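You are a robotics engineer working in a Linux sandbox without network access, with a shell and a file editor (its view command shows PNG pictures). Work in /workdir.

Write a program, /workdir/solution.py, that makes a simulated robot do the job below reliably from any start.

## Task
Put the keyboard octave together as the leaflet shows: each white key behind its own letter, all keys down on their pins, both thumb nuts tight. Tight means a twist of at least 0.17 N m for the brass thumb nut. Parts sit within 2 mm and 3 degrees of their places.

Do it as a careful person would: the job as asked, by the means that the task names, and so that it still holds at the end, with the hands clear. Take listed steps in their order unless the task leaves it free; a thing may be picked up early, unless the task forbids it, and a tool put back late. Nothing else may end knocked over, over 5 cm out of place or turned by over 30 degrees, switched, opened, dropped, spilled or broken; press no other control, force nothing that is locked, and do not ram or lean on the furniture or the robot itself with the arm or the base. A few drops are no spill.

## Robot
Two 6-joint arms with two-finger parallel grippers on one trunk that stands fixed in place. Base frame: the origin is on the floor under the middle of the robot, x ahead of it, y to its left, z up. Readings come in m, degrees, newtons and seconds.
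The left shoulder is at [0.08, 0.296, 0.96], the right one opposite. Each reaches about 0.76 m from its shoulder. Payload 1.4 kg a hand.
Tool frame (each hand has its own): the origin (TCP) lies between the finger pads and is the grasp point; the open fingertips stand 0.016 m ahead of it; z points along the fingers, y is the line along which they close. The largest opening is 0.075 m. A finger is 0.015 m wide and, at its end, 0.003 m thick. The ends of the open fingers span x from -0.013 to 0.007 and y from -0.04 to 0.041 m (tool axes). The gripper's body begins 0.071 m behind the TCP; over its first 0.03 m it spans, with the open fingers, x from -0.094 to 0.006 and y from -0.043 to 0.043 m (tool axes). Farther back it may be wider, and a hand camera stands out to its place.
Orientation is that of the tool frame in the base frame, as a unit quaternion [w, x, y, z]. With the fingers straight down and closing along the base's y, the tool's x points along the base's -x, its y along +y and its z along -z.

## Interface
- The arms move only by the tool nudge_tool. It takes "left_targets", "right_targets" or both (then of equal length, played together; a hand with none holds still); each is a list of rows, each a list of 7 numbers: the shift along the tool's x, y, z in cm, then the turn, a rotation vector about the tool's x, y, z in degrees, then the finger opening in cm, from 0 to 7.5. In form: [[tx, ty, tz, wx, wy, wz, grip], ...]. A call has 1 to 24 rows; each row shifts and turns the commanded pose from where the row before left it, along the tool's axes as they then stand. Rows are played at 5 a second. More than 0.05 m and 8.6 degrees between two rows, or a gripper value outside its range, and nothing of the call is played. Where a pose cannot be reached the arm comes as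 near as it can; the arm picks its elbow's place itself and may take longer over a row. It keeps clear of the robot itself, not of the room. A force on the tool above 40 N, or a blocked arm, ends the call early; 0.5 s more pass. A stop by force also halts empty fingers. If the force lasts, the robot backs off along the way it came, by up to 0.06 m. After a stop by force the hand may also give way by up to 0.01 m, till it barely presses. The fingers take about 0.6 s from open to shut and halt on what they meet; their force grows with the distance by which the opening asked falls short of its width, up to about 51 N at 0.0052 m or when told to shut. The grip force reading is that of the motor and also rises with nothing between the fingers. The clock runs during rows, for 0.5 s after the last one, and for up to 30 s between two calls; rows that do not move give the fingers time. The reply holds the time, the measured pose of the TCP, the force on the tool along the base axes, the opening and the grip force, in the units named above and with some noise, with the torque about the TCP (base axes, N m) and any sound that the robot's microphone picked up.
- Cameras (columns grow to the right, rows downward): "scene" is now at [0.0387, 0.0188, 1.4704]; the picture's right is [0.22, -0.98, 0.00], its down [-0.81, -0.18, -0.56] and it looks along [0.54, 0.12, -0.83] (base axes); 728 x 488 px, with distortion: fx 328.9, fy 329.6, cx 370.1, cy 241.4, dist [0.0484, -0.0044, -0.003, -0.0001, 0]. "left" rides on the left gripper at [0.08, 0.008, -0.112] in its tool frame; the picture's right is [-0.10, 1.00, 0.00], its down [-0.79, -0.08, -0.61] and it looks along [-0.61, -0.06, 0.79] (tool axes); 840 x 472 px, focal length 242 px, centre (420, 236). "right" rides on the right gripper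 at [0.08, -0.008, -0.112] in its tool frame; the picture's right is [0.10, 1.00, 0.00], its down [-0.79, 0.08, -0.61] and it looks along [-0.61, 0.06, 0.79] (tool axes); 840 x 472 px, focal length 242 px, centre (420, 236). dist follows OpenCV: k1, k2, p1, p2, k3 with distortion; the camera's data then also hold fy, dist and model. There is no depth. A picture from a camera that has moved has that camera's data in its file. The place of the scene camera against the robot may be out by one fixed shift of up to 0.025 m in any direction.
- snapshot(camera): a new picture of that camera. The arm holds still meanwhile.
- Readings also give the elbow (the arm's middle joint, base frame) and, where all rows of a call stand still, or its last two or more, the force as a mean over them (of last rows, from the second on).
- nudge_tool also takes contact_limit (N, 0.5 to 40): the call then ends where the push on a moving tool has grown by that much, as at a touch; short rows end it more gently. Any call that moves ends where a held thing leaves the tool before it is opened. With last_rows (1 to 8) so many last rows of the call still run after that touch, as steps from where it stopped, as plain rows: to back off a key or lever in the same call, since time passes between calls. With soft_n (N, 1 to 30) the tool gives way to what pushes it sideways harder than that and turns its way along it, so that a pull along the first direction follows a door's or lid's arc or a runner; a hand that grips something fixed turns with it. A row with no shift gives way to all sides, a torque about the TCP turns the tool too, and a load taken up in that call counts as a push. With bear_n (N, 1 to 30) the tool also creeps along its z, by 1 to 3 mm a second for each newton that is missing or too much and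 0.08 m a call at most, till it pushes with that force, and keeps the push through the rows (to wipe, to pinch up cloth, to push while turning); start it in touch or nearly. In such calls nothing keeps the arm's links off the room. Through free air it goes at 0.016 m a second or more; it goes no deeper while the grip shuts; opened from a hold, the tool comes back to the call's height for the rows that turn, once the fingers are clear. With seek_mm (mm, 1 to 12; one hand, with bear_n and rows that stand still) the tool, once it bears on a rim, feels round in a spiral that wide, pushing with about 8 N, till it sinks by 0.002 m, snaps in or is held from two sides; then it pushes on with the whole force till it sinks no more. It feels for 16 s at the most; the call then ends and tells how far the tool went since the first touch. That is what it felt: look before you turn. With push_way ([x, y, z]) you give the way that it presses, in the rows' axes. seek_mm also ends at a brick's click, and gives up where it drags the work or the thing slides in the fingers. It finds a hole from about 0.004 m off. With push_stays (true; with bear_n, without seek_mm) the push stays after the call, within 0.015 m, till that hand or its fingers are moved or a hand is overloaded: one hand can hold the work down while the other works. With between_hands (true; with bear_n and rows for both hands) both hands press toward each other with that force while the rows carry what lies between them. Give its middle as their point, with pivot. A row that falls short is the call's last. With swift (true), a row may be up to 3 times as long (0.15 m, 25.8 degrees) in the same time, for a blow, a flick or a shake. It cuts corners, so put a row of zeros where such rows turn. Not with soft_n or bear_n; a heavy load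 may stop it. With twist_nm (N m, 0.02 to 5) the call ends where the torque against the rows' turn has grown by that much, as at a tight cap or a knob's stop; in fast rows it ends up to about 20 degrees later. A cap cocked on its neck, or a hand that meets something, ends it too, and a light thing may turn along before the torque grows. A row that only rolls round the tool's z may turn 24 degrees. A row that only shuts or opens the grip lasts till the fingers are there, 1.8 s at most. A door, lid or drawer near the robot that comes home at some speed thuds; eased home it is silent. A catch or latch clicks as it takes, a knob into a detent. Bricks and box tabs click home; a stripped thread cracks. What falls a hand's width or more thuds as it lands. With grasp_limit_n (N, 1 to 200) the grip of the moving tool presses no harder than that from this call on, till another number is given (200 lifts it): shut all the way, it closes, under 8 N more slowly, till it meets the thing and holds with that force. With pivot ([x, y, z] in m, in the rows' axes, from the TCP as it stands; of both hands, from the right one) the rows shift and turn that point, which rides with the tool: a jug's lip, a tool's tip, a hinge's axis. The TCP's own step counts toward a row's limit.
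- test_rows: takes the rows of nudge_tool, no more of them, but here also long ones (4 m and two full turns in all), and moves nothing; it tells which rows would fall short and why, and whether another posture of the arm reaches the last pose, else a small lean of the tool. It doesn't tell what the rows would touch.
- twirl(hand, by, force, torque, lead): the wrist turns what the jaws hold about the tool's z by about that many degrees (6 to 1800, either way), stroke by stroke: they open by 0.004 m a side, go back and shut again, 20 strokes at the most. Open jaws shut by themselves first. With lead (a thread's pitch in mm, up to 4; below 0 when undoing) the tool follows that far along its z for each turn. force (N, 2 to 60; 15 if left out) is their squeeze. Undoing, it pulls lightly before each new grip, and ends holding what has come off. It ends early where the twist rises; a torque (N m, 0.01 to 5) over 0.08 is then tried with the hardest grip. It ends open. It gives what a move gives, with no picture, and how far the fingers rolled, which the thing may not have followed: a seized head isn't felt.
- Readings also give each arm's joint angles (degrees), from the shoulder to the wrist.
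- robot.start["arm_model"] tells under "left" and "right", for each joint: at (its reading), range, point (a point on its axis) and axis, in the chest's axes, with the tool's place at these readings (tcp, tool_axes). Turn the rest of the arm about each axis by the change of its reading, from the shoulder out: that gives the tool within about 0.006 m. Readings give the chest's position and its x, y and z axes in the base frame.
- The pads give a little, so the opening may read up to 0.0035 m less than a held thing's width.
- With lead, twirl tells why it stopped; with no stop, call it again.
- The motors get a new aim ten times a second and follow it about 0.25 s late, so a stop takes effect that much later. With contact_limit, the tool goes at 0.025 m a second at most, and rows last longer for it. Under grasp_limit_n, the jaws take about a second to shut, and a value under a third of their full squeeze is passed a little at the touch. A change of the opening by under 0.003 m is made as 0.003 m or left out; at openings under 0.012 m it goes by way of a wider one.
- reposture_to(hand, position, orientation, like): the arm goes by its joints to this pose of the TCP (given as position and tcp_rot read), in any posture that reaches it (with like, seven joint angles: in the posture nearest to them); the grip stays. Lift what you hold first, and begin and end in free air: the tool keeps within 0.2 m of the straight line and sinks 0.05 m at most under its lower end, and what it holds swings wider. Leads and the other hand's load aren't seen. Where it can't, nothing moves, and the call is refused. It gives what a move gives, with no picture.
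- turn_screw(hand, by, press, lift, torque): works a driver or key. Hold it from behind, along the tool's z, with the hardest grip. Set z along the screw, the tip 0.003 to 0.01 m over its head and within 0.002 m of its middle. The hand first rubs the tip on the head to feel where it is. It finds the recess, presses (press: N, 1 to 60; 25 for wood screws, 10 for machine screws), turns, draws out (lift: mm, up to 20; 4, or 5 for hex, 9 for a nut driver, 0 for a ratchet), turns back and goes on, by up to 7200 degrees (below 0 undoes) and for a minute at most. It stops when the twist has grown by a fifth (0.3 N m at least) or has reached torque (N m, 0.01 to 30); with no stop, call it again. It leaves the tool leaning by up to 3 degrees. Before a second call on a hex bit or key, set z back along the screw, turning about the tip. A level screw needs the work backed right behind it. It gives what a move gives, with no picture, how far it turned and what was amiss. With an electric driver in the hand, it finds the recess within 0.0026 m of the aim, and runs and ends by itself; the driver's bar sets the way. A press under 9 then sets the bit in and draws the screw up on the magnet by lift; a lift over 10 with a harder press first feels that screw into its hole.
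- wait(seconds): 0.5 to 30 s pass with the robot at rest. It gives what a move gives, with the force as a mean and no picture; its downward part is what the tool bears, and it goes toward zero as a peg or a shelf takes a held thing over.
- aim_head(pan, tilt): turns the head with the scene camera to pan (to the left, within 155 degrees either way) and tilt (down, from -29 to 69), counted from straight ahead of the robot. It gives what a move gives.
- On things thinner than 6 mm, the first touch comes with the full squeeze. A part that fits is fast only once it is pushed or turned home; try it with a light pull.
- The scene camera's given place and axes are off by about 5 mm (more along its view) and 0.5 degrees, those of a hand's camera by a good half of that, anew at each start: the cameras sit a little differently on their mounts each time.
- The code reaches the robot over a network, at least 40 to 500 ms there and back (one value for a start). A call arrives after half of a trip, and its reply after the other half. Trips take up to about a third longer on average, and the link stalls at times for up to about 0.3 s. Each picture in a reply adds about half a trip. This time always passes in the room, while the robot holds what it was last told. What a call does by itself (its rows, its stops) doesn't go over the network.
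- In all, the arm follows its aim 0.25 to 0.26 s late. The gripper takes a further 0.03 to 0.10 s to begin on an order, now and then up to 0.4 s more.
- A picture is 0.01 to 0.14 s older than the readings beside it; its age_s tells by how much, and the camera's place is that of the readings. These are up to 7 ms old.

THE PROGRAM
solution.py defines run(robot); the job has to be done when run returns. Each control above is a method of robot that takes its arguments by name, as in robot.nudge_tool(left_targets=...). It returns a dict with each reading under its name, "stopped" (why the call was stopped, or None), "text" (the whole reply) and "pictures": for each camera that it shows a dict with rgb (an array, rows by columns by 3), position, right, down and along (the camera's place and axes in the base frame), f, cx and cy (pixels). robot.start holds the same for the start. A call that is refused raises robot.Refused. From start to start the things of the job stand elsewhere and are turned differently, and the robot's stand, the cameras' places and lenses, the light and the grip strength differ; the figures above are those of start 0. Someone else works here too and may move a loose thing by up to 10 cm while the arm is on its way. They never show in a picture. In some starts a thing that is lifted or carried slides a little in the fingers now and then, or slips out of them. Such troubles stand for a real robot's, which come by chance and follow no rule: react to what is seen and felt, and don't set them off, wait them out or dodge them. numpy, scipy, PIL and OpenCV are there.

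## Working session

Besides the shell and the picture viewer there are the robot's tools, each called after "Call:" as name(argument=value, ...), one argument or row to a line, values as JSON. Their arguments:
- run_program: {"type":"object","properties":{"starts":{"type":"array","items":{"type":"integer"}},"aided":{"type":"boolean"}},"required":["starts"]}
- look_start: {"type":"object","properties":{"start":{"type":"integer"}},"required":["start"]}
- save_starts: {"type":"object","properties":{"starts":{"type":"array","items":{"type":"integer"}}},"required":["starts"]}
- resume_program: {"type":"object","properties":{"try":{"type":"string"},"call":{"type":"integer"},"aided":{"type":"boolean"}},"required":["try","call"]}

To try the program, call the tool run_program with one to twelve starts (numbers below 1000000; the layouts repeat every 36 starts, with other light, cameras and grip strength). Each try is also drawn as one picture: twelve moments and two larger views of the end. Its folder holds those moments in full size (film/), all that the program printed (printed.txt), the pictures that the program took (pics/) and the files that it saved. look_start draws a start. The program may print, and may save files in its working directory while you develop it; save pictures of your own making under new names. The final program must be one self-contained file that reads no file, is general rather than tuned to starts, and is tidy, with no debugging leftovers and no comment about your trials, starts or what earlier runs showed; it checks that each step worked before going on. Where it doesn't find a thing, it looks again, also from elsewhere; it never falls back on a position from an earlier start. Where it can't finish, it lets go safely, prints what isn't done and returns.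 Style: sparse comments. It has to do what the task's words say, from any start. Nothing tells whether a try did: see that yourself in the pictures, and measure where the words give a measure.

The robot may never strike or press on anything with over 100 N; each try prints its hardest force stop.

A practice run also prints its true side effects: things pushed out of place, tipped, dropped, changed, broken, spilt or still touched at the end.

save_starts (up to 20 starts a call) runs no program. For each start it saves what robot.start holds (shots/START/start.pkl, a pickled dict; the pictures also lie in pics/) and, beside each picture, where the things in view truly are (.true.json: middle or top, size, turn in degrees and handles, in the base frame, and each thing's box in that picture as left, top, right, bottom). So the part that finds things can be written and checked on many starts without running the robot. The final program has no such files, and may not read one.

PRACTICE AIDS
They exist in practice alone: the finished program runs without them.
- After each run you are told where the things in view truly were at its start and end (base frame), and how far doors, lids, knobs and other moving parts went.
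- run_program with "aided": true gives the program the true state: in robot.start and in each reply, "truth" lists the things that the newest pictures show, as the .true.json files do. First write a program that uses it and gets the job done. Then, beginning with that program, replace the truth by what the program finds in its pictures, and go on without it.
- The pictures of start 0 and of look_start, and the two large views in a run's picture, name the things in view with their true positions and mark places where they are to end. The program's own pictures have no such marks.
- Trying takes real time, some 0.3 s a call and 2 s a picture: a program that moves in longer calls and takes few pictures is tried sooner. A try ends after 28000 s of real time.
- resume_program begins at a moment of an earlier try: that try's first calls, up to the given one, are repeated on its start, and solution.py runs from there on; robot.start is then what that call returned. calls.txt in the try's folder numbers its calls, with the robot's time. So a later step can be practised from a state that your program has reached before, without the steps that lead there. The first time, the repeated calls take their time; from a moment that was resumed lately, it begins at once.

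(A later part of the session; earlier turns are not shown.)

```bash
cd /workdir; cat src/g_plan.py src/a_geo.py
```

```text
# ---------------------------------------------------------------- planning

class Part(Node):
    def __init__(self, kind, local, parent=None):
        super().__init__(local, SHAPES[kind], parent)
        self.kind, self.merit = kind, 0.0

    @property
    def middle(self):
        return apply(self.world, middle_of(self.kind))


def middle_of(kind):
    corners = np.vstack(SHAPES[kind].corners)
    return (corners.min(0) + corners.max(0)) / 2 * [1, 1, 0]


def alike(kind):
    """The turns that leave a part of this kind as it was."""
    return np.array(LIKENESS.get(kind, [EYE]))


def body_points(kind):
    """Points on the underside of a part."""
    low, high = (np.array([f(c, axis=0) for c in SHAPES[kind].corners]) for f in (np.min, np.max))
    return np.array([(x, y, 0.0) for a, b in zip(low, high) if a[2] < 5
                     for x in np.linspace(a[0], b[0], int((b[0] - a[0]) / 11) + 2)
                     for y in np.linspace(a[1], b[1], int((b[1] - a[1]) / 15) + 2)])


def hull_points(kind):
    """Points on all sides of a part."""
    return np.vstack([body_points(kind), np.vstack(SHAPES[kind].corners)])


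def hand_points(arm, opening):
    """Points on the fingers, and a little outside the gripper's body and the camera."""
    finger = [(6, 17), (6, 9), (6, 0), (6, -12), (6, -27), (7, -45), (-7.7, 13), (-15, 5), (-23, -4), (-34, -16), (-48, -32)]
    points = [(x, side * (opening / 2 + y), z) for x, z in finger for side in (1, -1)
              for y in (0, np.interp(z, [-42, -11.5, 17], [20, 7.7, 3]))]
    wide = 47 + opening / 4
    points += [(x, y, -54 + min(x + 50, 0) / 4) for x in np.linspace(-98, 15, 7) for y in np.linspace(-wide, wide, 7)]
    housing = [(x + 9 * (1 if arm.name == "right" else -1), y, z) for x in (-23, -8, 8, 23) for y in (-23, 0, 23) for z in (-26, 3)]
    return np.vstack([points, apply(arm.mount, housing)])


def finger_pose(x, y, z, yaw, tilt):
    """The tool's pose that has the lowest corner of the fingers at this place."""
    return shift(x, y, z) @ grip_axes(yaw, tilt) @ shift(-6, 0, -17)


class Grasp:
    """A hold of a part: along is where the finger ends lie on it, and tip how high."""

    def __init__(self, along, tip, tilt, width, yaw=0, aside=0.0, final=False, cost=0.0):
        self.pose = finger_pose(along, aside, tip, yaw, tilt)
        self.tip, self.tilt, self.width, self.final = tip, tilt, width, final
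        self.cost = cost + ((tilt - 20) / 30) ** 2


def grasps_of(kind):
    out = []
    for tilt in (5, 12, 20, 28, 36, 42, 47, 51):
        if kind in LETTERS:
            i = LETTERS.index(kind)
            tip = 10.0 if kind == "F" else 4.0
            out += [Grasp(x + tilt / 4, tip, tilt, TAILS[i], final=tilt < 45, cost=cost) for x, cost in ((-30, 0), (-46, 0.5))]
            out += [Grasp(x, 4, tilt, TAILS[i], yaw, cost=0.3) for x, yaw in ((-62, 0), (-45, 180), (-10, 180), (16, 180))]
            out += [Grasp(-113, 4, tilt, 22.5, 0, head_y(i), cost=0.3), Grasp(-95, 4, tilt, 22.5, 180, head_y(i), cost=0.3)]
        elif kind == "black":
            out += [Grasp(x, 17.5, tilt, 10.2, final=tilt < 45, cost=cost) for x, cost in ((-22, 0), (-38, 0.5))]
            out += [Grasp(x, 17.5, tilt, 10.2, yaw, cost=0.3) for x, yaw in ((-64, 0), (-18, 180), (-45, 180))]
        elif kind == "cheek":
            out += [Grasp(x + 0.45 * tilt, 13, tilt, 26.8, final=tilt < 45, cost=cost) for x, cost in ((-46, 0), (-62, 0.6))]
            out += [Grasp(x, 9, tilt, 26.8, cost=cost) for x, cost in ((-75, 0.2), (-100, 0.5), (-122, 1.0))]
        elif kind == "rail":
            out += [Grasp(x, 4, tilt, 17.8, final=tilt < 40, cost=cost) for x, cost in ((-55, 0), (-30, 0.3), (-78, 0.4), (0, 0.8))]
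        else:
            out.append(Grasp(tilt / 8 - 6, 3.5, tilt, 23.5, final=tilt < 50))
    return out


class Relief:
    """How high things stand on the table, on a grid."""
    CORNER, CELL, SIZE = np.array([100.0, -760.0]), 2.0, (450, 720)

    def __init__(self, things, clutter):
        self.heights = clutter.astype(np.float32)
        for thing in things:
            self.add(thing)
        self.grow()

    @classmethod
    def cells(cls, points):
        return (points[..., :2] - cls.CORNER) / cls.CELL

    @classmethod
    def patch(cls, points):
        mask = np.zeros(cls.SIZE, np.uint8)
        return cv2.fillConvexPoly(mask, cv2.convexHull(np.round(cls.cells(points)[:, ::-1]).astype(np.int32)), 1) > 0

    def add(self, thing):
        solids = list(thing.shape.corners)
        if thing.kind == "leaflet":
            solids = [np.array([(x, y, (a + 12) * 1.73) for x in (a - 6, 240) for y in (-218, 218)]) for a in range(0, 150, 12)]
        if thing.kind == "frame":
            solids += [np.array([(x + dx, y, z) for dx in (-3, 3) for y in (-80, 80)])
                       for x, z in ((PIN_X, PIN_TOP), (1.7, GUIDE_TOP), (-46.4, GUIDE_TOP))]
            solids += [np.array([(STUD_X + dx, y + dy, STUD_TOP) for dx in (-6, 6) for dy in (-6, 6)]) for y in (STUD_Y, -STUD_Y)]
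        for corners in solids:
            corners = apply(thing.world, corners)
            self.heights = np.maximum(self.heights, self.patch(corners) * np.float32(corners[:, 2].max() - TABLE))

    def grow(self):
        self.grown = [cv2.dilate(self.heights, cv2.getStructuringElement(cv2.MORPH_ELLIPSE, (n, n))) for n in (3, 9, 17)]

    @classmethod
    def sample(cls, layer, poses, points):
        """The layer's values under these points at each pose, and the points' heights."""
        world = points.astype(np.float32) @ poses[:, :3, :3].transpose(0, 2, 1).astype(np.float32) + poses[:, None, :3, 3]
        cells = np.clip(np.round(cls.cells(world)).astype(int), 0, np.array(cls.SIZE) - 1)
        return layer[cells[..., 0], cells[..., 1]], world[..., 2] - TABLE

    def room(self, poses, points, margin=0):
        """The least height of the points above what stands under them, at each pose."""
        under, height = self.sample(self.grown[margin], poses, points)
        return (height - under).min(1)


def widen(mask, mm):
    size = 2 * int(mm / Relief.CELL) + 1
    return cv2.dilate(mask.astype(np.uint8), cv2.getStructuringElement(cv2.MORPH_ELLIPSE, (size, size))) > 0


def strain(arm, tools, opening, relief=None):
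    """What it costs to bring the tool to each pose from above. It is infinite where that can't be done."""
    slack = np.minimum(arm.slack(tools), arm.slack(shift(z=40) @ tools))
    cost = np.where(slack > 7, 10 / np.maximum(slack, 1), np.inf)
    able = np.nonzero(slack > 7)[0]
    if relief is not None and len(able):
        points = hand_points(arm, opening)
        cost[able] += np.where(relief.room(tools[able], points) > 0, relief.room(tools[able], points, 1) <= 0, np.inf)
    return cost


class Planner:
    """Finds holds and resting places that lead a part of one kind to its seat."""

    def __init__(self, holds, kind, relief, ground, parking):
        self.holds, self.kind, self.relief, self.ground, self.parking = holds, kind, relief, ground, parking

    def table(self, poses, relief):
        """Costs of each hold at each pose, and the likeness of the pose that it suits best. The seat has no relief."""
        options = poses[:, None] @ alike(self.kind)
        costs = np.full((len(self.holds),) + options.shape[:2], np.inf)
        for cost, (arm, grasp) in zip(costs, self.holds):
            if grasp.final or relief:
                cost[:] = grasp.cost + strain(arm, options.reshape(-1, 4, 4) @ grasp.pose, grasp.width + 10, relief).reshape(cost.shape)
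        return costs.min(2), options[np.arange(len(poses)), costs.argmin(2)]

    def spots(self):
        """Free resting places and their costs."""
        yaws = [0] if self.kind == "nut" else range(0, 360 // len(alike(self.kind)), 15)
        cells = np.argwhere(self.ground[::8, ::8] & (self.relief.grown[1][::8, ::8] == 0)) * 8 * Relief.CELL + Relief.CORNER
        poses = np.concatenate([np.tile(shift(z=TABLE) @ turn(z=yaw) @ shift(*-middle_of(self.kind)), (len(cells), 1, 1))
                                for yaw in yaws])
        poses[:, :2, 3] += np.tile(cells, (len(yaws), 1))
        points = body_points(self.kind)
        poses = poses[Relief.sample(self.ground, poses, points)[0].all(1) & (self.relief.room(poses, points, 1) > -1)]
        costs = 0.7 * (self.relief.room(poses, points, 2) < -1)
        keep = np.random.default_rng(0).permutation(len(poses))[:2500 // len(alike(self.kind))]
        return poses[keep], costs[keep]

    def routes(self, seat, stops):
        """For each hold the cost of the rest of the way, and where it sets the part down (None is the seat)."""
        cost = self.table(seat[None], None)[0][:, 0]
        ends = [None] * len(cost)
        if stops:
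            poses, extra = self.spots()
            table, turned = self.table(poses, self.relief)
            for _ in range(stops if len(poses) else 0):
                onward = table + (table + cost[:, None]).min(0) + extra + 4
                for i, spot in enumerate(onward.argmin(1)):
                    if onward[i, spot] < cost[i] or self.parking:
                        cost[i], ends[i] = onward[i, spot], turned[i, spot]
        return cost, ends

    def carry(self, start, seat, relief=None):
        """The first leg from start: cost, arm, grasp, the pose to take the part for and where to set it down."""
        first, turned = (t[:, 0] for t in self.table(start[None], relief or self.relief))
        best = (np.inf,)
        for stops in ((2,) if self.parking else (0, 2)) if np.isfinite(first).any() else ():
            if best[0] > 7:
                cost, ends = self.routes(seat, stops)
                cost = cost + first + np.array([np.inf if self.parking and end is None else 0 for end in ends])
                i = cost.argmin()
                best = (cost[i], *self.holds[i], turned[i], ends[i])
        return best if np.isfinite(best[0]) else None

    def drag(self, start):
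        """A way to draw a part nearer with a fingertip on its top: the arm and the tool's first and last pose."""
        corners = np.vstack(SHAPES[self.kind].corners)
        low, high = corners.min(0), corners.max(0)
        top = 16.0 if self.kind in LETTERS else high[2]
        ends = {"nut": [(0, 0)], "black": [(-68, 0), (-12, 0)]}.get(self.kind, [(low[0] + 15, 0), (high[0] - 15, 0)])
        middle, points, options = middle_of(self.kind), body_points(self.kind), []
        for arm in {arm for arm, _ in self.holds}:
            for x, y in ends:
                spot = np.array([x, middle[1] if x < middle[0] else y, top])
                first = apply(start, spot)
                radial = np.degrees(np.arctan2(*(first - arm.chain.points[0])[1::-1]))
                for way in radial + np.arange(-60, 61, 15):
                    poses = trail(start, spot, middle, -turn(z=way)[:3, 0] * 10, 15)
                    hits = np.cumsum(self.relief.room(poses, points) < -1)
                    for n in (5, 9, 14):
                        for tilt in (30, 40, 48, 54):
                            tools = np.array([finger_pose(*apply(p, spot), radial, tilt) for p in poses[:n + 1:n // 4]]
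                                             + [finger_pose(*apply(poses[n], spot), radial, tilt)])
                            cost = strain(arm, tools, 0, self.relief).max() + tilt / 30 + n / 15 + hits[n] / 2
                            if np.isfinite(cost) and Relief.sample(self.ground, poses[n:n + 1], points)[0].mean() > 0.7:
                                options.append((cost, poses[n], arm, tools[0], tools[-1]))
        if not options:
            return None
        after = self.table(np.array([option[1] for option in options]), self.relief)[0].min(0)
        return options[np.argmin(np.minimum(after, 9) + [option[0] for option in options])][2:]


def trail(start, spot, middle, step, count):
    """The poses of a part that is drawn along by one spot, and swings in behind it."""
    poses = [start]
    for _ in range(count):
        point = apply(poses[-1], spot)
        lever = (point - apply(poses[-1], middle)) * [1.6, 1.6, 0]
        swing = np.degrees(np.cross(lever, step)[2] / (lever @ lever + 400))
        poses.append(shift(*point + step) @ turn(z=swing) @ shift(*-point) @ poses[-1])
    return np.array(poses)


def seats():
    """Name, kind and pose on the frame of each part, in the leaflet's order."""
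    out = [(f"key {k}", k, shift(PIN_X, y, FELT)) for k, y in zip(LETTERS, WHITE_Y)]
    out += [(f"black key {k} sharp", "black", shift(PIN_X, y, FELT)) for k, y in zip("CDFGA", BLACK_Y)]
    sides = (("left", STUD_Y), ("right", -STUD_Y))
    out += [(f"{side} cheek block", "cheek", shift(STUD_X, y, BOARD)) for side, y in sides]
    out += [("stop rail", "rail", shift(STUD_X, 0, CHEEK_TOP) @ turn(z=90))]
    return out + [(f"{side} thumb nut", "nut", shift(STUD_X, y, RAIL_TOP)) for side, y in sides]
"""Assembles the keyboard octave. Lengths are in mm and poses are 4 x 4 matrices unless a name says otherwise."""
from contextlib import suppress

import cv2
import numpy as np
from scipy.optimize import linear_sum_assignment
from scipy.spatial import ConvexHull, cKDTree
from scipy.spatial.transform import Rotation

TABLE = 740.0
EYE = np.eye(4)
UP = np.array([0.0, 0.0, 1.0])


class Trouble(Exception):
    """A step did not work."""


# ---------------------------------------------------------------- geometry

def rot(vector):
    return cv2.Rodrigues(np.asarray(vector, float))[0]


def rotvec(matrix):
    return Rotation.from_matrix(matrix).as_rotvec()


def pose(place=(0, 0, 0), axes=None):
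    out = np.eye(4)
    out[:3, 3] = place
    if axes is not None:
        out[:3, :3] = axes
    return out


def shift(x=0.0, y=0.0, z=0.0):
    return pose((x, y, z))


def turn(x=0.0, y=0.0, z=0.0):
    return pose(axes=rot(np.radians([x, y, z])))


def inv(t):
    return np.linalg.inv(t)


def about(point, t):
    return shift(*point) @ t @ shift(*np.negative(point))


def apply(t, points):
    return np.asarray(points, float) @ t[:3, :3].T + t[:3, 3]


def twist(t):
    return np.r_[t[:3, 3], rotvec(t[:3, :3])]


def untwist(v):
    return pose(v[:3], rot(v[3:]))


def unit(v):
    return v / np.maximum(np.linalg.norm(v, axis=-1, keepdims=True), 1e-9)


def heading(t):
    return np.degrees(np.arctan2(t[1, 0], t[0, 0]))


def wrap(angle):
    return (angle + 180.0) % 360.0 - 180.0


def angle_of(t):
    return np.degrees(np.linalg.norm(rotvec(t[:3, :3])))


def spread(mm, degrees):
    return np.r_[np.ones(3) * mm, np.radians(np.ones(3) * degrees)]


class Shape:
    """Convex solids that hide things, and the edges that show in a picture."""

    def __init__(self, step=2.5):
        self.step = step
        self.solids, self.corners, self.rods = [], [], []
        self.points, self.tangents, self.lines = np.zeros((0, 3)), np.zeros((0, 3)), np.zeros(0, int)

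    def add_edge(self, points, tangents):
        number = self.lines[-1] + 1 if len(self.lines) else 0
        self.points = np.vstack([self.points, points])
        self.tangents = np.vstack([self.tangents, np.broadcast_to(tangents, points.shape)])
        self.lines = np.r_[self.lines, np.full(len(points), number)]

    def drop(self, unwanted):
        self.points, self.tangents, self.lines = self.points[~unwanted], self.tangents[~unwanted], self.lines[~unwanted]

    def line(self, a, b):
        a, b = np.array(a, float), np.array(b, float)
        count = max(1, int(np.linalg.norm(b - a) / self.step + 0.013))
        self.add_edge(a + np.outer((np.arange(count) + 1.0) / (count + 1), b - a), unit(b - a))

    def loop(self, corners):
        for a, b in zip(corners, np.roll(corners, -1, axis=0)):
            self.line(a, b)

    def ring(self, x, y, z, radius, count=16):
        a = np.arange(count) * 2 * np.pi / count
        self.add_edge(np.c_[x + radius * np.cos(a), y + radius * np.sin(a), np.full(count, z)],
                      np.c_[-np.sin(a), np.cos(a), 0 * a])

    def solid(self, corners):
        corners = np.array(corners, float)
        planes = ConvexHull(corners).equations
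        self.solids.append(planes[np.unique(planes.round(4), axis=0, return_index=True)[1]])
        self.corners.append(corners)

    def block(self, x0, x1, y0, y1, z0, z1):
        self.solid([(x, y, z) for x in (x0, x1) for y in (y0, y1) for z in (z0, z1)])

    def outline(self, corners, z0, z1, foot=True):
        self.loop([(x, y, z1) for x, y in corners])
        if foot:
            self.loop([(x, y, z0) for x, y in corners])
            for x, y in corners:
                self.line((x, y, z0), (x, y, z1))

    def box(self, x0, x1, y0, y1, z0, z1, foot=True):
        self.block(x0, x1, y0, y1, z0, z1)
        self.outline([(x0, y0), (x1, y0), (x1, y1), (x0, y1)], z0, z1, foot)

    def rod(self, x, y, z0, z1, radius, sides=0):
        count = max(2, int((z1 - z0) / self.step + 0.013))
        self.rods += [(x, y, z0 + (z1 - z0) * (i + 0.5) / count, radius) for i in range(count)]
        if sides:
            a = np.arange(sides) * 2 * np.pi / sides
            self.solid([(x + radius * np.cos(b), y + radius * np.sin(b), z) for b in a for z in (z0, z1)])

    def join(self, other, place):
        for line in np.unique(other.lines):
            self.add_edge(apply(place, other.points[other.lines == line]), other.tangents[other.lines == line] @ place[:3, :3].T)
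        for corners in other.corners:
            self.solid(apply(place, corners))
        self.rods += [(*apply(place, rod[:3]), rod[3]) for rod in other.rods]

    def edges(self, eye):
        """Edge points, their directions and line numbers as seen from eye."""
        if not self.rods:
            return self.points, self.tangents, self.lines
        rods = np.array(self.rods)
        way = eye[:2] - rods[:, :2]
        sine = rods[:, 3:] / np.linalg.norm(way, axis=1, keepdims=True)
        way = unit(way)
        across = way[:, ::-1] * [-1, 1] * np.sqrt(np.maximum(1 - sine ** 2, 0))
        sides = [np.c_[rods[:, :2] + rods[:, 3:] * (way * sine + s * across), rods[:, 2]] for s in (1, -1)]
        number = 1000 + 2 * np.cumsum(np.r_[0, np.abs(np.diff(rods[:, [0, 1, 3]], axis=0)).sum(1) > 1e-6])
        return (np.vstack([self.points] + sides), np.vstack([self.tangents, np.tile(UP, (2 * len(rods), 1))]),
                np.r_[self.lines, number, number + 1])

    def hides(self, eye, points, margin):
        hidden = np.zeros(len(points), bool)
        rays = points - eye
        for planes in self.solids:
            height = planes[:, :3] @ eye + planes[:, 3] - margin
            rate = rays @ planes[:, :3].T
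            cut = -height / np.where(np.abs(rate) < 1e-9, 1e-9, rate)
            enter = np.where(rate <= -1e-9, cut, 0.0).max(1)
            leave = np.where(rate > -1e-9, cut, 1.0).min(1)
            hidden |= np.maximum(enter, 0.0) < np.minimum(leave, 1.0)
        return hidden
```

```bash
cd /workdir; cat dev/main.py; cat dev/aims.py; ls runs/030_start8 | head -20; ls runs/030_start8/* | head -20; grep -n "nudge" runs/030_start8/calls.txt | tail -300 | head -5 | cut -c1-600
```

```text
import sys,glob,types,pickle,time,os,traceback
os.environ['OMP_NUM_THREADS']='1'
sys.path.insert(0,'/workdir/dev')
S=types.ModuleType('sol'); sys.modules['sol']=S
for _f in sorted(glob.glob('/workdir/src/*.py')): exec(compile(open(_f).read(),_f,'exec'),S.__dict__)
import numpy as np, cv2
from lib0 import Log
np.set_printoptions(suppress=True,linewidth=220,precision=2)
_src=open('/workdir/dev/dv.py').read(); exec(_src[_src.index('def tw('):_src.index('def sheet(')],S.__dict__); tw=S.tw
class G: n=0; t=0; depth=0; out=None; last=None; seat=None; t0=time.time(); pics=True; job=None; fr=None
def say(*a):
    if G.out is None: G.out=open('trace.txt','a')
    print('%4d %4.0f'%(G.n,G.t),' '*G.depth,*a,file=G.out,flush=True)
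class L2(Log):
    def put(s,name,kw,r):
        Log.put(s,name,kw,r); G.n+=name!='start'; G.t=r.get('t',G.t)
        if r.get('stopped'): say('STOPPED',r['stopped'])
        for line in r.get('text','').splitlines():
            if any(w in line.lower() for w in ('sound','heard','out of reach')): say('TEXT',line[:200])
_fit=S.fit
def fit(scenes,*a):
    G.last=scenes[0]
    if len(scenes[0][1])>1 or getattr(scenes[0][1][0],'shape',None) is S.SHAPES['frame']: G.fr=scenes[0]
    return _fit(scenes,*a)
S.fit=fit
def overlay(tag):
    if G.pics and G.last:
        sc=G.last
        if tag.startswith('sight') and G.fr is not sc and G.fr[0] is sc[0]: sc=(sc[0],list(G.fr[1])+list(sc[1])[:len(sc[1])==1 and hasattr(sc[1][0],'kind')],sc[2][:1])
        e=S.Edges(*sc); e.search(1.5)
        if len(e.uv)>3: cv2.imwrite('d%04d_%s.jpg'%(G.n,tag),S.draw(e,2,flip=G.last[0].size[0]>800),[1,88])
def wrapm(cls,name,before=None,after=None,pic=False):
    f=getattr(cls,name)
    def g(self,*a,**k):
        if before: say(name,before(self,*a,**k))
        G.depth+=1; n=G.n
        try: r=f(self,*a,**k)
        except Exception as e:
            G.depth-=1; say(name,'RAISED',repr(e))
            if pic: overlay(name+'X')
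            raise
        G.depth-=1
        if after:
            x=after(self,r,*a,**k)
            if x is not None: say(name+'=',x)
        if pic: overlay(name)
        return r
    setattr(cls,name,g)
def rel(h): return '' if h.held is None or G.seat is None else '%s'%tw(S.inv(G.seat)@h.pose@h.held.local)
def P(p): return '%s(%d,%d,%d)%.2f'%(p.kind,*p.middle[:2],S.heading(p.world),p.merit)
def setseat(h,seat): G.seat=seat; return h.held.kind
def setfix(h,*a): G.fix=h.fix; return ''
H,J=S.Hand,S.Job
wrapm(J,'survey',None,lambda j,r:'frame %s %.2f '%(tw(j.bench.frame.world)[[0,1,5]],j.bench.frame.score)+' '.join(map(P,j.bench.loose))+' missing %s'%j.bench.missing())
wrapm(J,'carry',lambda j,part,leg,seat:'%s %s cost %.1f tilt %d at %s -> %s'%(P(part),leg[1].name,leg[0],leg[2].tilt,S.apply(leg[2].pose,S.TIP).round(),None if leg[4] is None else tw(leg[4])[[0,1,5]].round()),lambda j,r,*a:'%s real %.0f'%(r,time.time()-G.t0))
wrapm(H,'calibrate',None,lambda h,r:'%s off %s base %s'%(h.name,h.offsets,tw(h.base)))
wrapm(H,'locate',None,lambda h,r,part,reach:'%.2f/%d fix %s yaw %.1f'%(G.last[1][0].score,G.last[1][0].seen,h.fix[:3,3],S.heading(part.world)),True)
wrapm(H,'pick',None,lambda h,r,*a:r and 'open %.1f score %.2f in hand %s'%(h.opening,h.held.score,tw(h.grasp.pose@h.held.local)),True)
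wrapm(H,'thread',setseat)
wrapm(H,'seat',lambda h,*s:'')
wrapm(H,'sight',None,lambda h,r,*a,**k:'%s fr %.2f'%(rel(h),h.bench.frame.score)+('' if h.held is None else ' held %.2f %s'%(h.held.score,tw(h.grasp.pose@h.held.local)[[0,2,4]])),True)
for m in("dip","lower"): wrapm(S.Arm,m,None,lambda h,r,*a,**k:'%s %s'%(r,rel(h)) if h.held is not None else None)
wrapm(H,'inspect',None,lambda h,r,*a:'%s %.2f'%(tw(r),G.last[1][0].score),True)
for m in('press','drag','pull_frame','set_down'): wrapm(H,m,lambda h,*a:h.name)
wrapm(S.Arm,'haul',lambda h,g:'open %.1f'%h.opening,lambda h,r,g:tw(S.inv(g)@h.pose))
def save(job):
    r=job.robot
    for o in [job]+job.hands: o.robot=None
    keep=[h.reply for h in job.hands]
    for h in job.hands: h.reply={k:v for k,v in h.reply.items() if k!='pictures'}
    pickle.dump((job,G.n),open('ck%04d.pkl'%G.n,'wb'))
    for o in [job]+job.hands: o.robot=r
    say('checkpoint',G.n,len(job.bench.todo))
def restore(robot,path):
    job,G.n=pickle.load(open(path,'rb')); r=L2(robot)
    for o in [job]+job.hands: o.robot=r
    return job
_p=J.persist
def persist(self,*a): _p(self,*a); save(self)
J.persist=persist
def guarded(f):
    try: f()
    except Exception as e: say(traceback.format_exc()); print('ENDED',repr(e))
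def reshape(job):
    b=job.bench; b.frame.shape=S.frame_shape()
    for k,s in b.fitted: b.frame.shape.join(S.SHAPES[k],s)
    for p in b.loose: p.shape=S.SHAPES[p.kind]
    return job
_c=S.Arm.call
def call(self,*a,**k):
    if G.n>G.limit: raise SystemError('call limit')
    return _c(self,*a,**k)
S.Arm.call=call; G.limit=1e9
def record(name):
    f=getattr(H,name)
    def g(self,*a,**k):
        try: return f(self,*a,**k)
        finally:
            b=self.bench
            pickle.dump(dict(n=G.n,what=name,tool=self.pose,mount=self.mount,open=self.opening,frame=b.frame.world,fitted=list(b.fitted),loose=[(q.kind,q.world) for q in b.loose],
                held=None if self.held is None else (self.held.kind,self.held.local),grasp=self.grasp and self.grasp.pose,width=self.grasp and self.grasp.width,hand=self.name,seat=G.seat,score=(b.frame.score,self.held and self.held.score)),open('views.pkl','ab'))
    setattr(H,name,g)
for _n in('sight','locate','pick'): record(_n)
def views(run,base=0):
    from lib0 import load
    d=rundir(run); L=load(d); f=open(d+'/views.pkl','rb'); out=[]
    while 1:
        try: o=pickle.load(f)
        except EOFError: return out
        ps=list(L[o['n']-base][2]['pictures'].values()) if o['n']-base<len(L) else []
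        if ps and ps[0]['file']: o['p']=ps[0]; out.append(o)
def scene_of(o):
    tool=S.Node(o['tool']); v=S.View(dict(o['p'],rgb=cv2.imread(o['p']['file'])[:,:,::-1].copy()),S.Node(o['mount'],parent=tool))
    fr=S.Part('frame',o['frame']); fr.shape=S.frame_shape()
    for k,s in o['fitted']: fr.shape.join(S.SHAPES[k],s)
    return v,tool,S.Node(S.EYE,S.hand_shape(o['open']),tool,margin=1.5),fr
wrapm(H,'work_down',lambda h,p,*a:'%.1f'%(S.inv(G.seat)@p)[2,3],lambda h,r,*a:r)
wrapm(H,'tighten',lambda h,seat,g,a,b:'%s tilt %d %d..%d'%(h.name,g.tilt,a,b),lambda h,r,*a:'real %.0f'%(time.time()-G.t0))
wrapm(H,'wrench',None,lambda h,r,place,last,idle:'%.2f idle %.2f at %.0f'%(r,idle,S.heading(S.inv(place)@h.pose@S.inv(h.grasp.pose))))
wrapm(H,'stroke',None,lambda h,r,place,a,b,*x,**k:'%s tq %.2f open %.1f'%(tw(S.inv(place@S.turn(z=b))@h.pose@S.inv(h.grasp.pose)),h.twist_at(place),h.opening))
wrapm(J,'scan',lambda j,k:k,lambda j,r,k:' '.join(map(P,j.bench.loose)))
wrapm(H,'withdraw',None,None)
def main(robot):
    job=S.Job(L2(robot)); G.job=job
    try: job.prepare(); job.assemble(); print('DONE real %.0f'%(time.time()-G.t0))
    except S.Trouble as e: say(traceback.format_exc()); print('GAVE UP at',job.done,e); job.give_up()
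    except Exception as e: say(traceback.format_exc()); print('CRASH at',job.done,repr(e))
def rundir(run):
    a=str(run).split('.'); return glob.glob('/workdir/runs/%03d_start%s'%(int(a[0]),a[1] if a[1:] else '*'))[0]
exec(open('/workdir/dev/main.py').read())
from lib0 import load
from scipy.spatial.transform import Rotation as R
def aims(run,name):
    L=load(rundir(run))
    class Rb: start=L[0][2]
    a=S.Arm(Rb,name); T=a.chain.forward(a.q); out=[]
    for i,(n,kw,r,_) in enumerate(L):
        if n=='nudge_tool' and name+'_targets' in kw:
            for row in kw[name+'_targets']:
                T=T@S.pose(np.array(row[:3])*10,R.from_rotvec(np.radians(row[3:6])).as_matrix())
        elif n=='reposture_to' and kw['hand']==name: T=S.read_pose(kw['position'],kw['orientation'])
        else: continue
        a.read(r); q=a.chain.solve(T)
        if q is not None and not r.get('stopped'): out.append((i,len(kw.get(name+'_targets',[])),q,a.q.copy()))
    return out
if __name__=='__main__':
    for i,n,aim,q in aims(sys.argv[1],sys.argv[2]):
        if int(sys.argv[3])<=i<=int(sys.argv[4]): print(i,n,'q',q,'aim-q',aim-q)
calls.txt
ck0018.pkl
ck0034.pkl
ck0059.pkl
ck0082.pkl
ck0113.pkl
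ck0138.pkl
ck0164.pkl
ck0201.pkl
ck0230.pkl
ck0307.pkl
ck0367.pkl
ck0486.pkl
ck0693.pkl
ck0775.pkl
ck0861.pkl
ck0919.pkl
ck1077.pkl
ck1169.pkl
ck1308.pkl
runs/030_start8/calls.txt
runs/030_start8/ck0018.pkl
runs/030_start8/ck0034.pkl
runs/030_start8/ck0059.pkl
runs/030_start8/ck0082.pkl
runs/030_start8/ck0113.pkl
runs/030_start8/ck0138.pkl
runs/030_start8/ck0164.pkl
runs/030_start8/ck0201.pkl
runs/030_start8/ck0230.pkl
runs/030_start8/ck0307.pkl
runs/030_start8/ck0367.pkl
runs/030_start8/ck0486.pkl
runs/030_start8/ck0693.pkl
runs/030_start8/ck0775.pkl
runs/030_start8/ck0861.pkl
runs/030_start8/ck0919.pkl
runs/030_start8/ck1077.pkl
runs/030_start8/ck1169.pkl
runs/030_start8/ck1308.pkl
1186:1186 2028.5 s nudge_tool
1187:1187 2030.0 s nudge_tool
1188:1188 2032.4 s nudge_tool
1189:1189 2036.6 s nudge_tool
1190:1190 2040.7 s nudge_tool
```

```bash
cd /workdir; cat src/h_map.py
```

```text
# ---------------------------------------------------------------- searching the whole table

WHITE = (0.92, -0.35, -0.23)
TINTS = {"black": (-0.29, -0.28, -0.26), "cheek": (0.01, 0.10, 0.03), "rail": (0.32, -0.08, 0.09),
         "nut": (0.05, -0.09, 0.47), "frame": (-0.18, 0.42, -0.34)}
TINT_NOISE = np.array([0.16, 0.04, 0.05])
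HUES = dict(zip(LETTERS, (-7, 25, 72, 150, 204, 254, 286)))
PLAY = np.r_[0.3, 0.25, 0.15, np.radians([0.3, 0.1, 0.2])]
ON_TABLE = np.r_[6, 6, 0.01, 1e-4, 1e-4, np.radians(6)]


def stencil(kind):
    """A filter that adds up a thing's own colour and takes off the same colour round it, with its height."""
    solids, height = SHAPES[kind].corners, np.vstack(SHAPES[kind].corners)[:, 2].max() * 0.7
    if kind == "frame":
        solids, height = solids[1:4], FELT
    elif kind == "leaflet":
        solids, height = [plane(0, 24, -212, 212, 0, 4)], 0
    elif kind in LETTERS:
        solids = [np.minimum(corners, (-8, 99, 99)) for corners in solids]
    middle = middle_of(kind) * (kind != "leaflet")
    half = int(np.linalg.norm((np.vstack(solids) - middle)[:, :2], axis=1).max() / Relief.CELL) + 8
    inside = np.zeros((2 * half + 1,) * 2, np.uint8)
    for corners in solids:
        cells = (corners - middle)[:, 1::-1] / Relief.CELL + half
        cv2.fillConvexPoly(inside, cv2.convexHull(np.round(cells * 16).astype(np.int32)), 1, shift=4)
    gap = cv2.distanceTransform(1 - inside, cv2.DIST_L2, 3)
    outside = (gap > 1.5) & (gap < 5.5)
    if kind == "leaflet":
        outside[half + 12:] = False
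    return (inside / inside.sum() - outside / outside.sum()).astype(np.float32), middle, height


class Chart:
    """A picture laid flat on the table."""
    GRID = np.dstack([np.moveaxis(np.indices(Relief.SIZE), 0, -1) * Relief.CELL + Relief.CORNER, np.full(Relief.SIZE, TABLE)])

    def __init__(self, view, screens=()):
        self.view, self.screens = view, list(screens)
        self.tints = view.tints(plane(300, 700, -400, 400, TABLE, 10), screens).astype(np.float32)
        coarse = self.GRID[::3, ::3]
        shown = view.shows(coarse.reshape(-1, 3), screens).reshape(coarse.shape[:2])
        self.shown = np.repeat(np.repeat(shown, 3, 0), 3, 1)

    def flat(self, height=0.0):
        uv = self.view.pixels(self.GRID + height * UP).astype(np.float32)
        return cv2.remap(self.tints, uv, None, cv2.INTER_LINEAR) * self.shown[..., None]

    def outlines(self, kind, yaws):
        """For each turn, how well the four edges of a bar's top show round each cell."""
        corners = np.vstack(SHAPES[kind].corners)
        half = np.ptp(corners, axis=0)[:2] / 2 / Relief.CELL
        tints = cv2.GaussianBlur(self.flat(corners[:, 2].max()) / np.float32([0.06, 0.03, 0.04]), (0, 0), 0.8)
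        gx, gy = cv2.Sobel(tints, -1, 0, 1) / 8, cv2.Sobel(tints, -1, 1, 0) / 8
        xx, xy, yy, size = (gx * gx).sum(2), (gx * gy).sum(2), (gy * gy).sum(2), int(np.linalg.norm(half)) + 3
        for yaw in yaws:
            sides = []
            for k in (0, 1):
                c, s = turn(z=yaw + 90 * k)[:2, 0].tolist()
                power = c * c * xx + 2 * c * s * xy + s * s * yy
                edge = power / (power + 0.25) * (power / (xx + yy + 1e-6)) ** 2
                for sign in (1, -1):
                    ends = size + sign * half[k] * np.array([s, c]) + np.outer([-0.9, 0.9], [c, -s]) * half[1 - k]
                    line = cv2.polylines(np.zeros((2 * size + 1,) * 2, np.uint8), [np.int32(ends * 16)], False, 255, 1, cv2.LINE_AA, 4)
                    sides.append(cv2.filter2D(edge, -1, line / np.float32(line.sum())))
            yield np.sqrt(np.maximum(np.minimum(*sides[2:]) * (sides[0] + sides[1]) / 2, 0))

    def hidden(self, thing, height):
        """The cells at which a thing hides what lies at this height."""
        eye = self.view.camera.world[:3, 3]
        rays = [apply(thing.world, corners) - eye for corners in thing.shape.corners]
        return np.any([Relief.patch(eye + ray * (TABLE + height - eye[2]) / ray[:, 2:]) for ray in rays], axis=0)

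    def candidates(self, kind, count, odds):
        """The places that suit a thing of this kind best, as (value, pose). Bare wood needs its outline too."""
        kernel, middle, height = stencil(kind)
        tints, own = self.flat(height) / TINT_NOISE, TINTS.get(kind, WHITE) / TINT_NOISE
        share = tints @ own / (own @ own)
        aside = np.linalg.norm(tints - share[..., None] * own, axis=2) / (2 + 0.3 * np.linalg.norm(own))
        likeness = (np.clip(share, 0, 1) * np.exp(-0.5 * aside ** 2)).astype(np.float32)
        yaws = {"nut": [0], "frame": range(-48, 49, 3), "leaflet": range(-24, 25, 2)}.get(
            kind, range(0, 360 // len(alike(kind)), 5))
        best, turns, half = np.zeros(Relief.SIZE, np.float32), np.zeros(Relief.SIZE), len(kernel) // 2
        outlines = self.outlines(kind, yaws) if kind in ("cheek", "rail") else None
        for yaw in yaws:
            value = cv2.filter2D(likeness, -1, cv2.warpAffine(kernel, cv2.getRotationMatrix2D((half, half), yaw, 1), kernel.shape))
            value = (value if outlines is None else 0.5 * value + 0.8 * next(outlines) ** 2) * odds
            turns[value > best], best = yaw, np.maximum(best, value)
        out = []
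        while len(out) < count and best.max() > 0.12:
            cell = np.unravel_index(best.argmax(), best.shape)
            out.append((best[cell], pose(self.GRID[cell]) @ turn(z=turns[cell]) @ shift(*-middle)))
            near = np.vstack(SHAPES[kind].corners) * [1, 0.3, 1]
            best[widen(Relief.patch(apply(out[-1][1], near)), 12)] = 0
        return out

    def detect(self, kinds, count, odds, known, memory=()):
        """Up to count things that have one of these shapes and stand clear of the known ones, the surest first."""
        found, out = [], []
        options = [(value, kind, place) for kind in kinds for value, place in self.candidates(kind, count + 3, odds)]
        options += [(0.36, part.kind, part.world) for part in memory]
        for value, kind, place in sorted(options, key=lambda option: -option[0]):
            if len(kinds) == 1 or not any(overlap(Part(kind, place), other) for other in found):
                for part in [Part(kind, place)] + [Part(kind, place @ reversal(kind))] * (kind == "black"):
                    part.sigma = ON_TABLE
                    find(self.view, part, known, self.screens, [(6, 1), (3, 1), (0, 0), (0, 0), (0, 0), (3, 1.5)], 1)
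                    part.merit, part.sigma = value * part.score ** 2 * min(1.0, part.seen / (2 if kind == "nut" else 8)), None
                    found.append(part)
        for part in sorted(found, key=lambda item: -item.merit):
            if len(out) < count and part.merit > 0.08 and not any(overlap(part, other) for other in out + known):
                out.append(part)
        return out

    def front_edge(self, frame):
        """Where the table ends before the frame, along the frame's x."""
        xs = np.arange(-110.0, -420.0, -1.0)
        points = apply(frame.world, [[(x, y, 0) for y in range(-330, 331, 6)] for x in xs])
        colours = np.log(np.maximum(self.view.colours(self.view.pixels(points)), 0) + 6)
        steps = np.percentile(np.linalg.norm(colours[6:] - colours[:-6], axis=2), 35, axis=1)
        first = np.argmax(steps > 0.16)
        return xs[3 + first + steps[first:first + 5].argmax()]

    def clutter(self, explained):
        """Where something else than the bare table shows."""
        tints = cv2.GaussianBlur(self.flat(), (0, 0), 1.5)
        odd = (np.linalg.norm(tints[..., 1:], axis=2) > 0.25) | (tints[..., 0] > 0.45)
        return widen(cv2.morphologyEx((odd & ~explained).astype(np.uint8), cv2.MORPH_OPEN, np.ones((4, 4))), 12)


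def footprint(thing, margin=0):
    return widen(Relief.patch(apply(thing.world, np.vstack(thing.shape.corners))), margin)


def overlap(a, b):
    """Whether much of a lies on b's ground."""
    if b.kind == "leaflet" or np.linalg.norm(a.middle - b.middle) > 260:
        return False
    return Relief.sample(footprint(b), a.world[None], body_points(a.kind) * [1, 0.5, 1])[0].mean() > 0.4


def reversal(kind):
    return shift(*2 * middle_of(kind)) @ turn(z=180)


def hue_misses(view, key, letters):
    """By how many degrees the hue of a white key's dot differs from the hue of each letter."""
    y = head_y(LETTERS.index(key.kind))
    spots = (plane(-4.5, 4.5, -4.5, 4.5, 16, 1.5) + (DOT_X, y, 0), plane(-92, -84, -5, 5, 16, 2) + (0, y, 0))
    dot, white = (view.colours(view.pixels(apply(key.world, s))).mean(0) + 1 for s in spots)
    red, green, blue = dot / white
    return np.abs(wrap(np.degrees(np.arctan2(green - blue, red - green)) - np.array([HUES[k] for k in letters])))


def name_keys(view, keys, letters):
    """Gives the white keys those of these letters that suit their dots best."""
    misses = np.array([hue_misses(view, key, letters) for key in keys]).reshape(-1, len(letters))
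    pairs = zip(*linear_sum_assignment(np.minimum(misses, 70) ** 2))
    return [Part(letters[j], keys[i].local) for i, j in pairs if misses[i, j] < 60]


class Bench:
    """What is known of the things on the table."""

    def __init__(self):
        self.frame = self.leaflet = self.table = self.ground = self.clutter = None
        self.todo, self.loose, self.doubts, self.head_fix = seats(), [], [], EYE
        self.fitted, self.memory = [], []

    def things(self, without=None):
        return [thing for thing in self.loose + [self.frame, self.leaflet] if thing not in (without, None)]

    def relief(self, without=None, extra=()):
        return Relief(self.things(without) + list(extra), self.clutter)

    def missing(self):
        kinds = [kind for _, kind, _ in self.todo]
        for part in self.loose:
            kinds.remove(part.kind)
        return kinds

    def count(self, number):
        """Counts so many parts of the leaflet as fitted."""
        self.todo, self.fitted = seats()[number:], [(kind, seat) for _, kind, seat in seats()[:number]]
        self.frame.shape = frame_shape()
        for kind, seat in self.fitted:
            self.frame.shape.join(SHAPES[kind], seat)

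    def bodies(self):
        """The bare frame and the fitted parts, each free within its play."""
        return [Node(self.frame.world, SHAPES["frame"])] + [
            Node(self.frame.world @ seat, SHAPES[kind], sigma=PLAY) for kind, seat in self.fitted]

    def find_frame(self, chart):
        if not self.fitted:
            found = chart.detect(["frame"], 1, 1.0, [])
            if found:
                self.frame, self.frame.shape = found[0], frame_shape()
            return bool(found)
        last, self.frame.sigma = self.frame.local, ON_TABLE
        for reach, step, angle in ((4, 2, 0), (108, 4, 30)):
            self.frame.local = last
            find(chart.view, self.frame, [], chart.screens, [(reach, step)] * 2 + [(0, 0)] * 3 + [(angle, 3)])
            if self.frame.score > 0.6:
                break
        else:
            self.frame.local = last
        self.frame.sigma = None
        return self.frame.score > 0.6

    def level(self, view, things):
        """Finds the height and the lean of the scene camera from things of known size."""
        given = inv(self.head_fix) @ view.camera.world
        head = Node(pose(given[:3, 3]), sigma=np.r_[0.01, 0.01, 20, np.radians([0.5, 0.5, 0.001])])
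        head.local = self.head_fix @ head.prior
        view.camera = Node(inv(head.prior) @ given, parent=head)
        for thing in things:
            thing.prior, thing.sigma = thing.local, ON_TABLE * [5, 5, 1, 1, 1, 1]
        fit([(view, things, [])], (3, 2, 2, 1.5))
        for thing in things:
            thing.sigma = None
        self.head_fix, view.camera = head.local @ inv(head.prior), Node(view.camera.world)

    def find_table(self, chart):
        """The table as far as its front edge and the leaflet show it."""
        local = apply(inv(self.frame.world), Chart.GRID)
        self.table = local[..., 0] > chart.front_edge(self.frame)
        for value, place in chart.candidates("leaflet", 1, (local[..., 0] > 90) & (np.abs(local[..., 1]) < 400)):
            if value > 0.3:
                self.leaflet = Part("leaflet", place)
                self.table &= chart.view.clear(Chart.GRID.reshape(-1, 3), [self.leaflet]).reshape(Relief.SIZE)

    def find_parts(self, chart):
        """Adds what the chart shows of the missing parts."""
        away = np.linalg.norm(Chart.GRID - self.frame.world[:3, 3], axis=2)
        odds = np.exp(-(away / 700) ** 4) * self.table * ~footprint(self.frame) * ~widen(chart.hidden(self.frame, 10), 4)
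        for place in self.doubts:
            odds *= np.where(np.linalg.norm(Chart.GRID - place, axis=2) < 20, 0.5, 1)
        if self.clutter is not None:
            odds *= np.where(self.clutter > 0, 0.6, 1)
        missing = self.missing()
        memory = [part for part in self.memory if all(np.linalg.norm(part.middle - place) > 20 for place in self.doubts)]
        letters = [kind for kind in missing if kind in LETTERS]
        if letters:
            keys = chart.detect("CDE", len(letters), odds, self.things(), [part for part in memory if part.kind in letters])
            self.loose += name_keys(chart.view, keys, letters)
        for kind in ("black", "rail", "cheek", "nut"):
            if kind in missing:
                self.loose += chart.detect([kind], missing.count(kind), odds, self.things(), [p for p in memory if p.kind == kind])

    def find_ground(self, chart):
        """Where other things stand, and where a part may be set down."""
        corners = np.vstack([apply(t.world, np.vstack(t.shape.corners)) for t in self.things(self.leaflet)])
        explained = widen(Relief.patch(corners), 24)
        ground = Relief.patch(np.vstack([corners, corners - 150 * self.frame.world[:3, 0]]))
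        self.ground = ground & ~widen(~self.table, 4)
        self.clutter = (chart.clutter(explained | widen(~self.table, 10)) & ~self.ground) * 60.0
```

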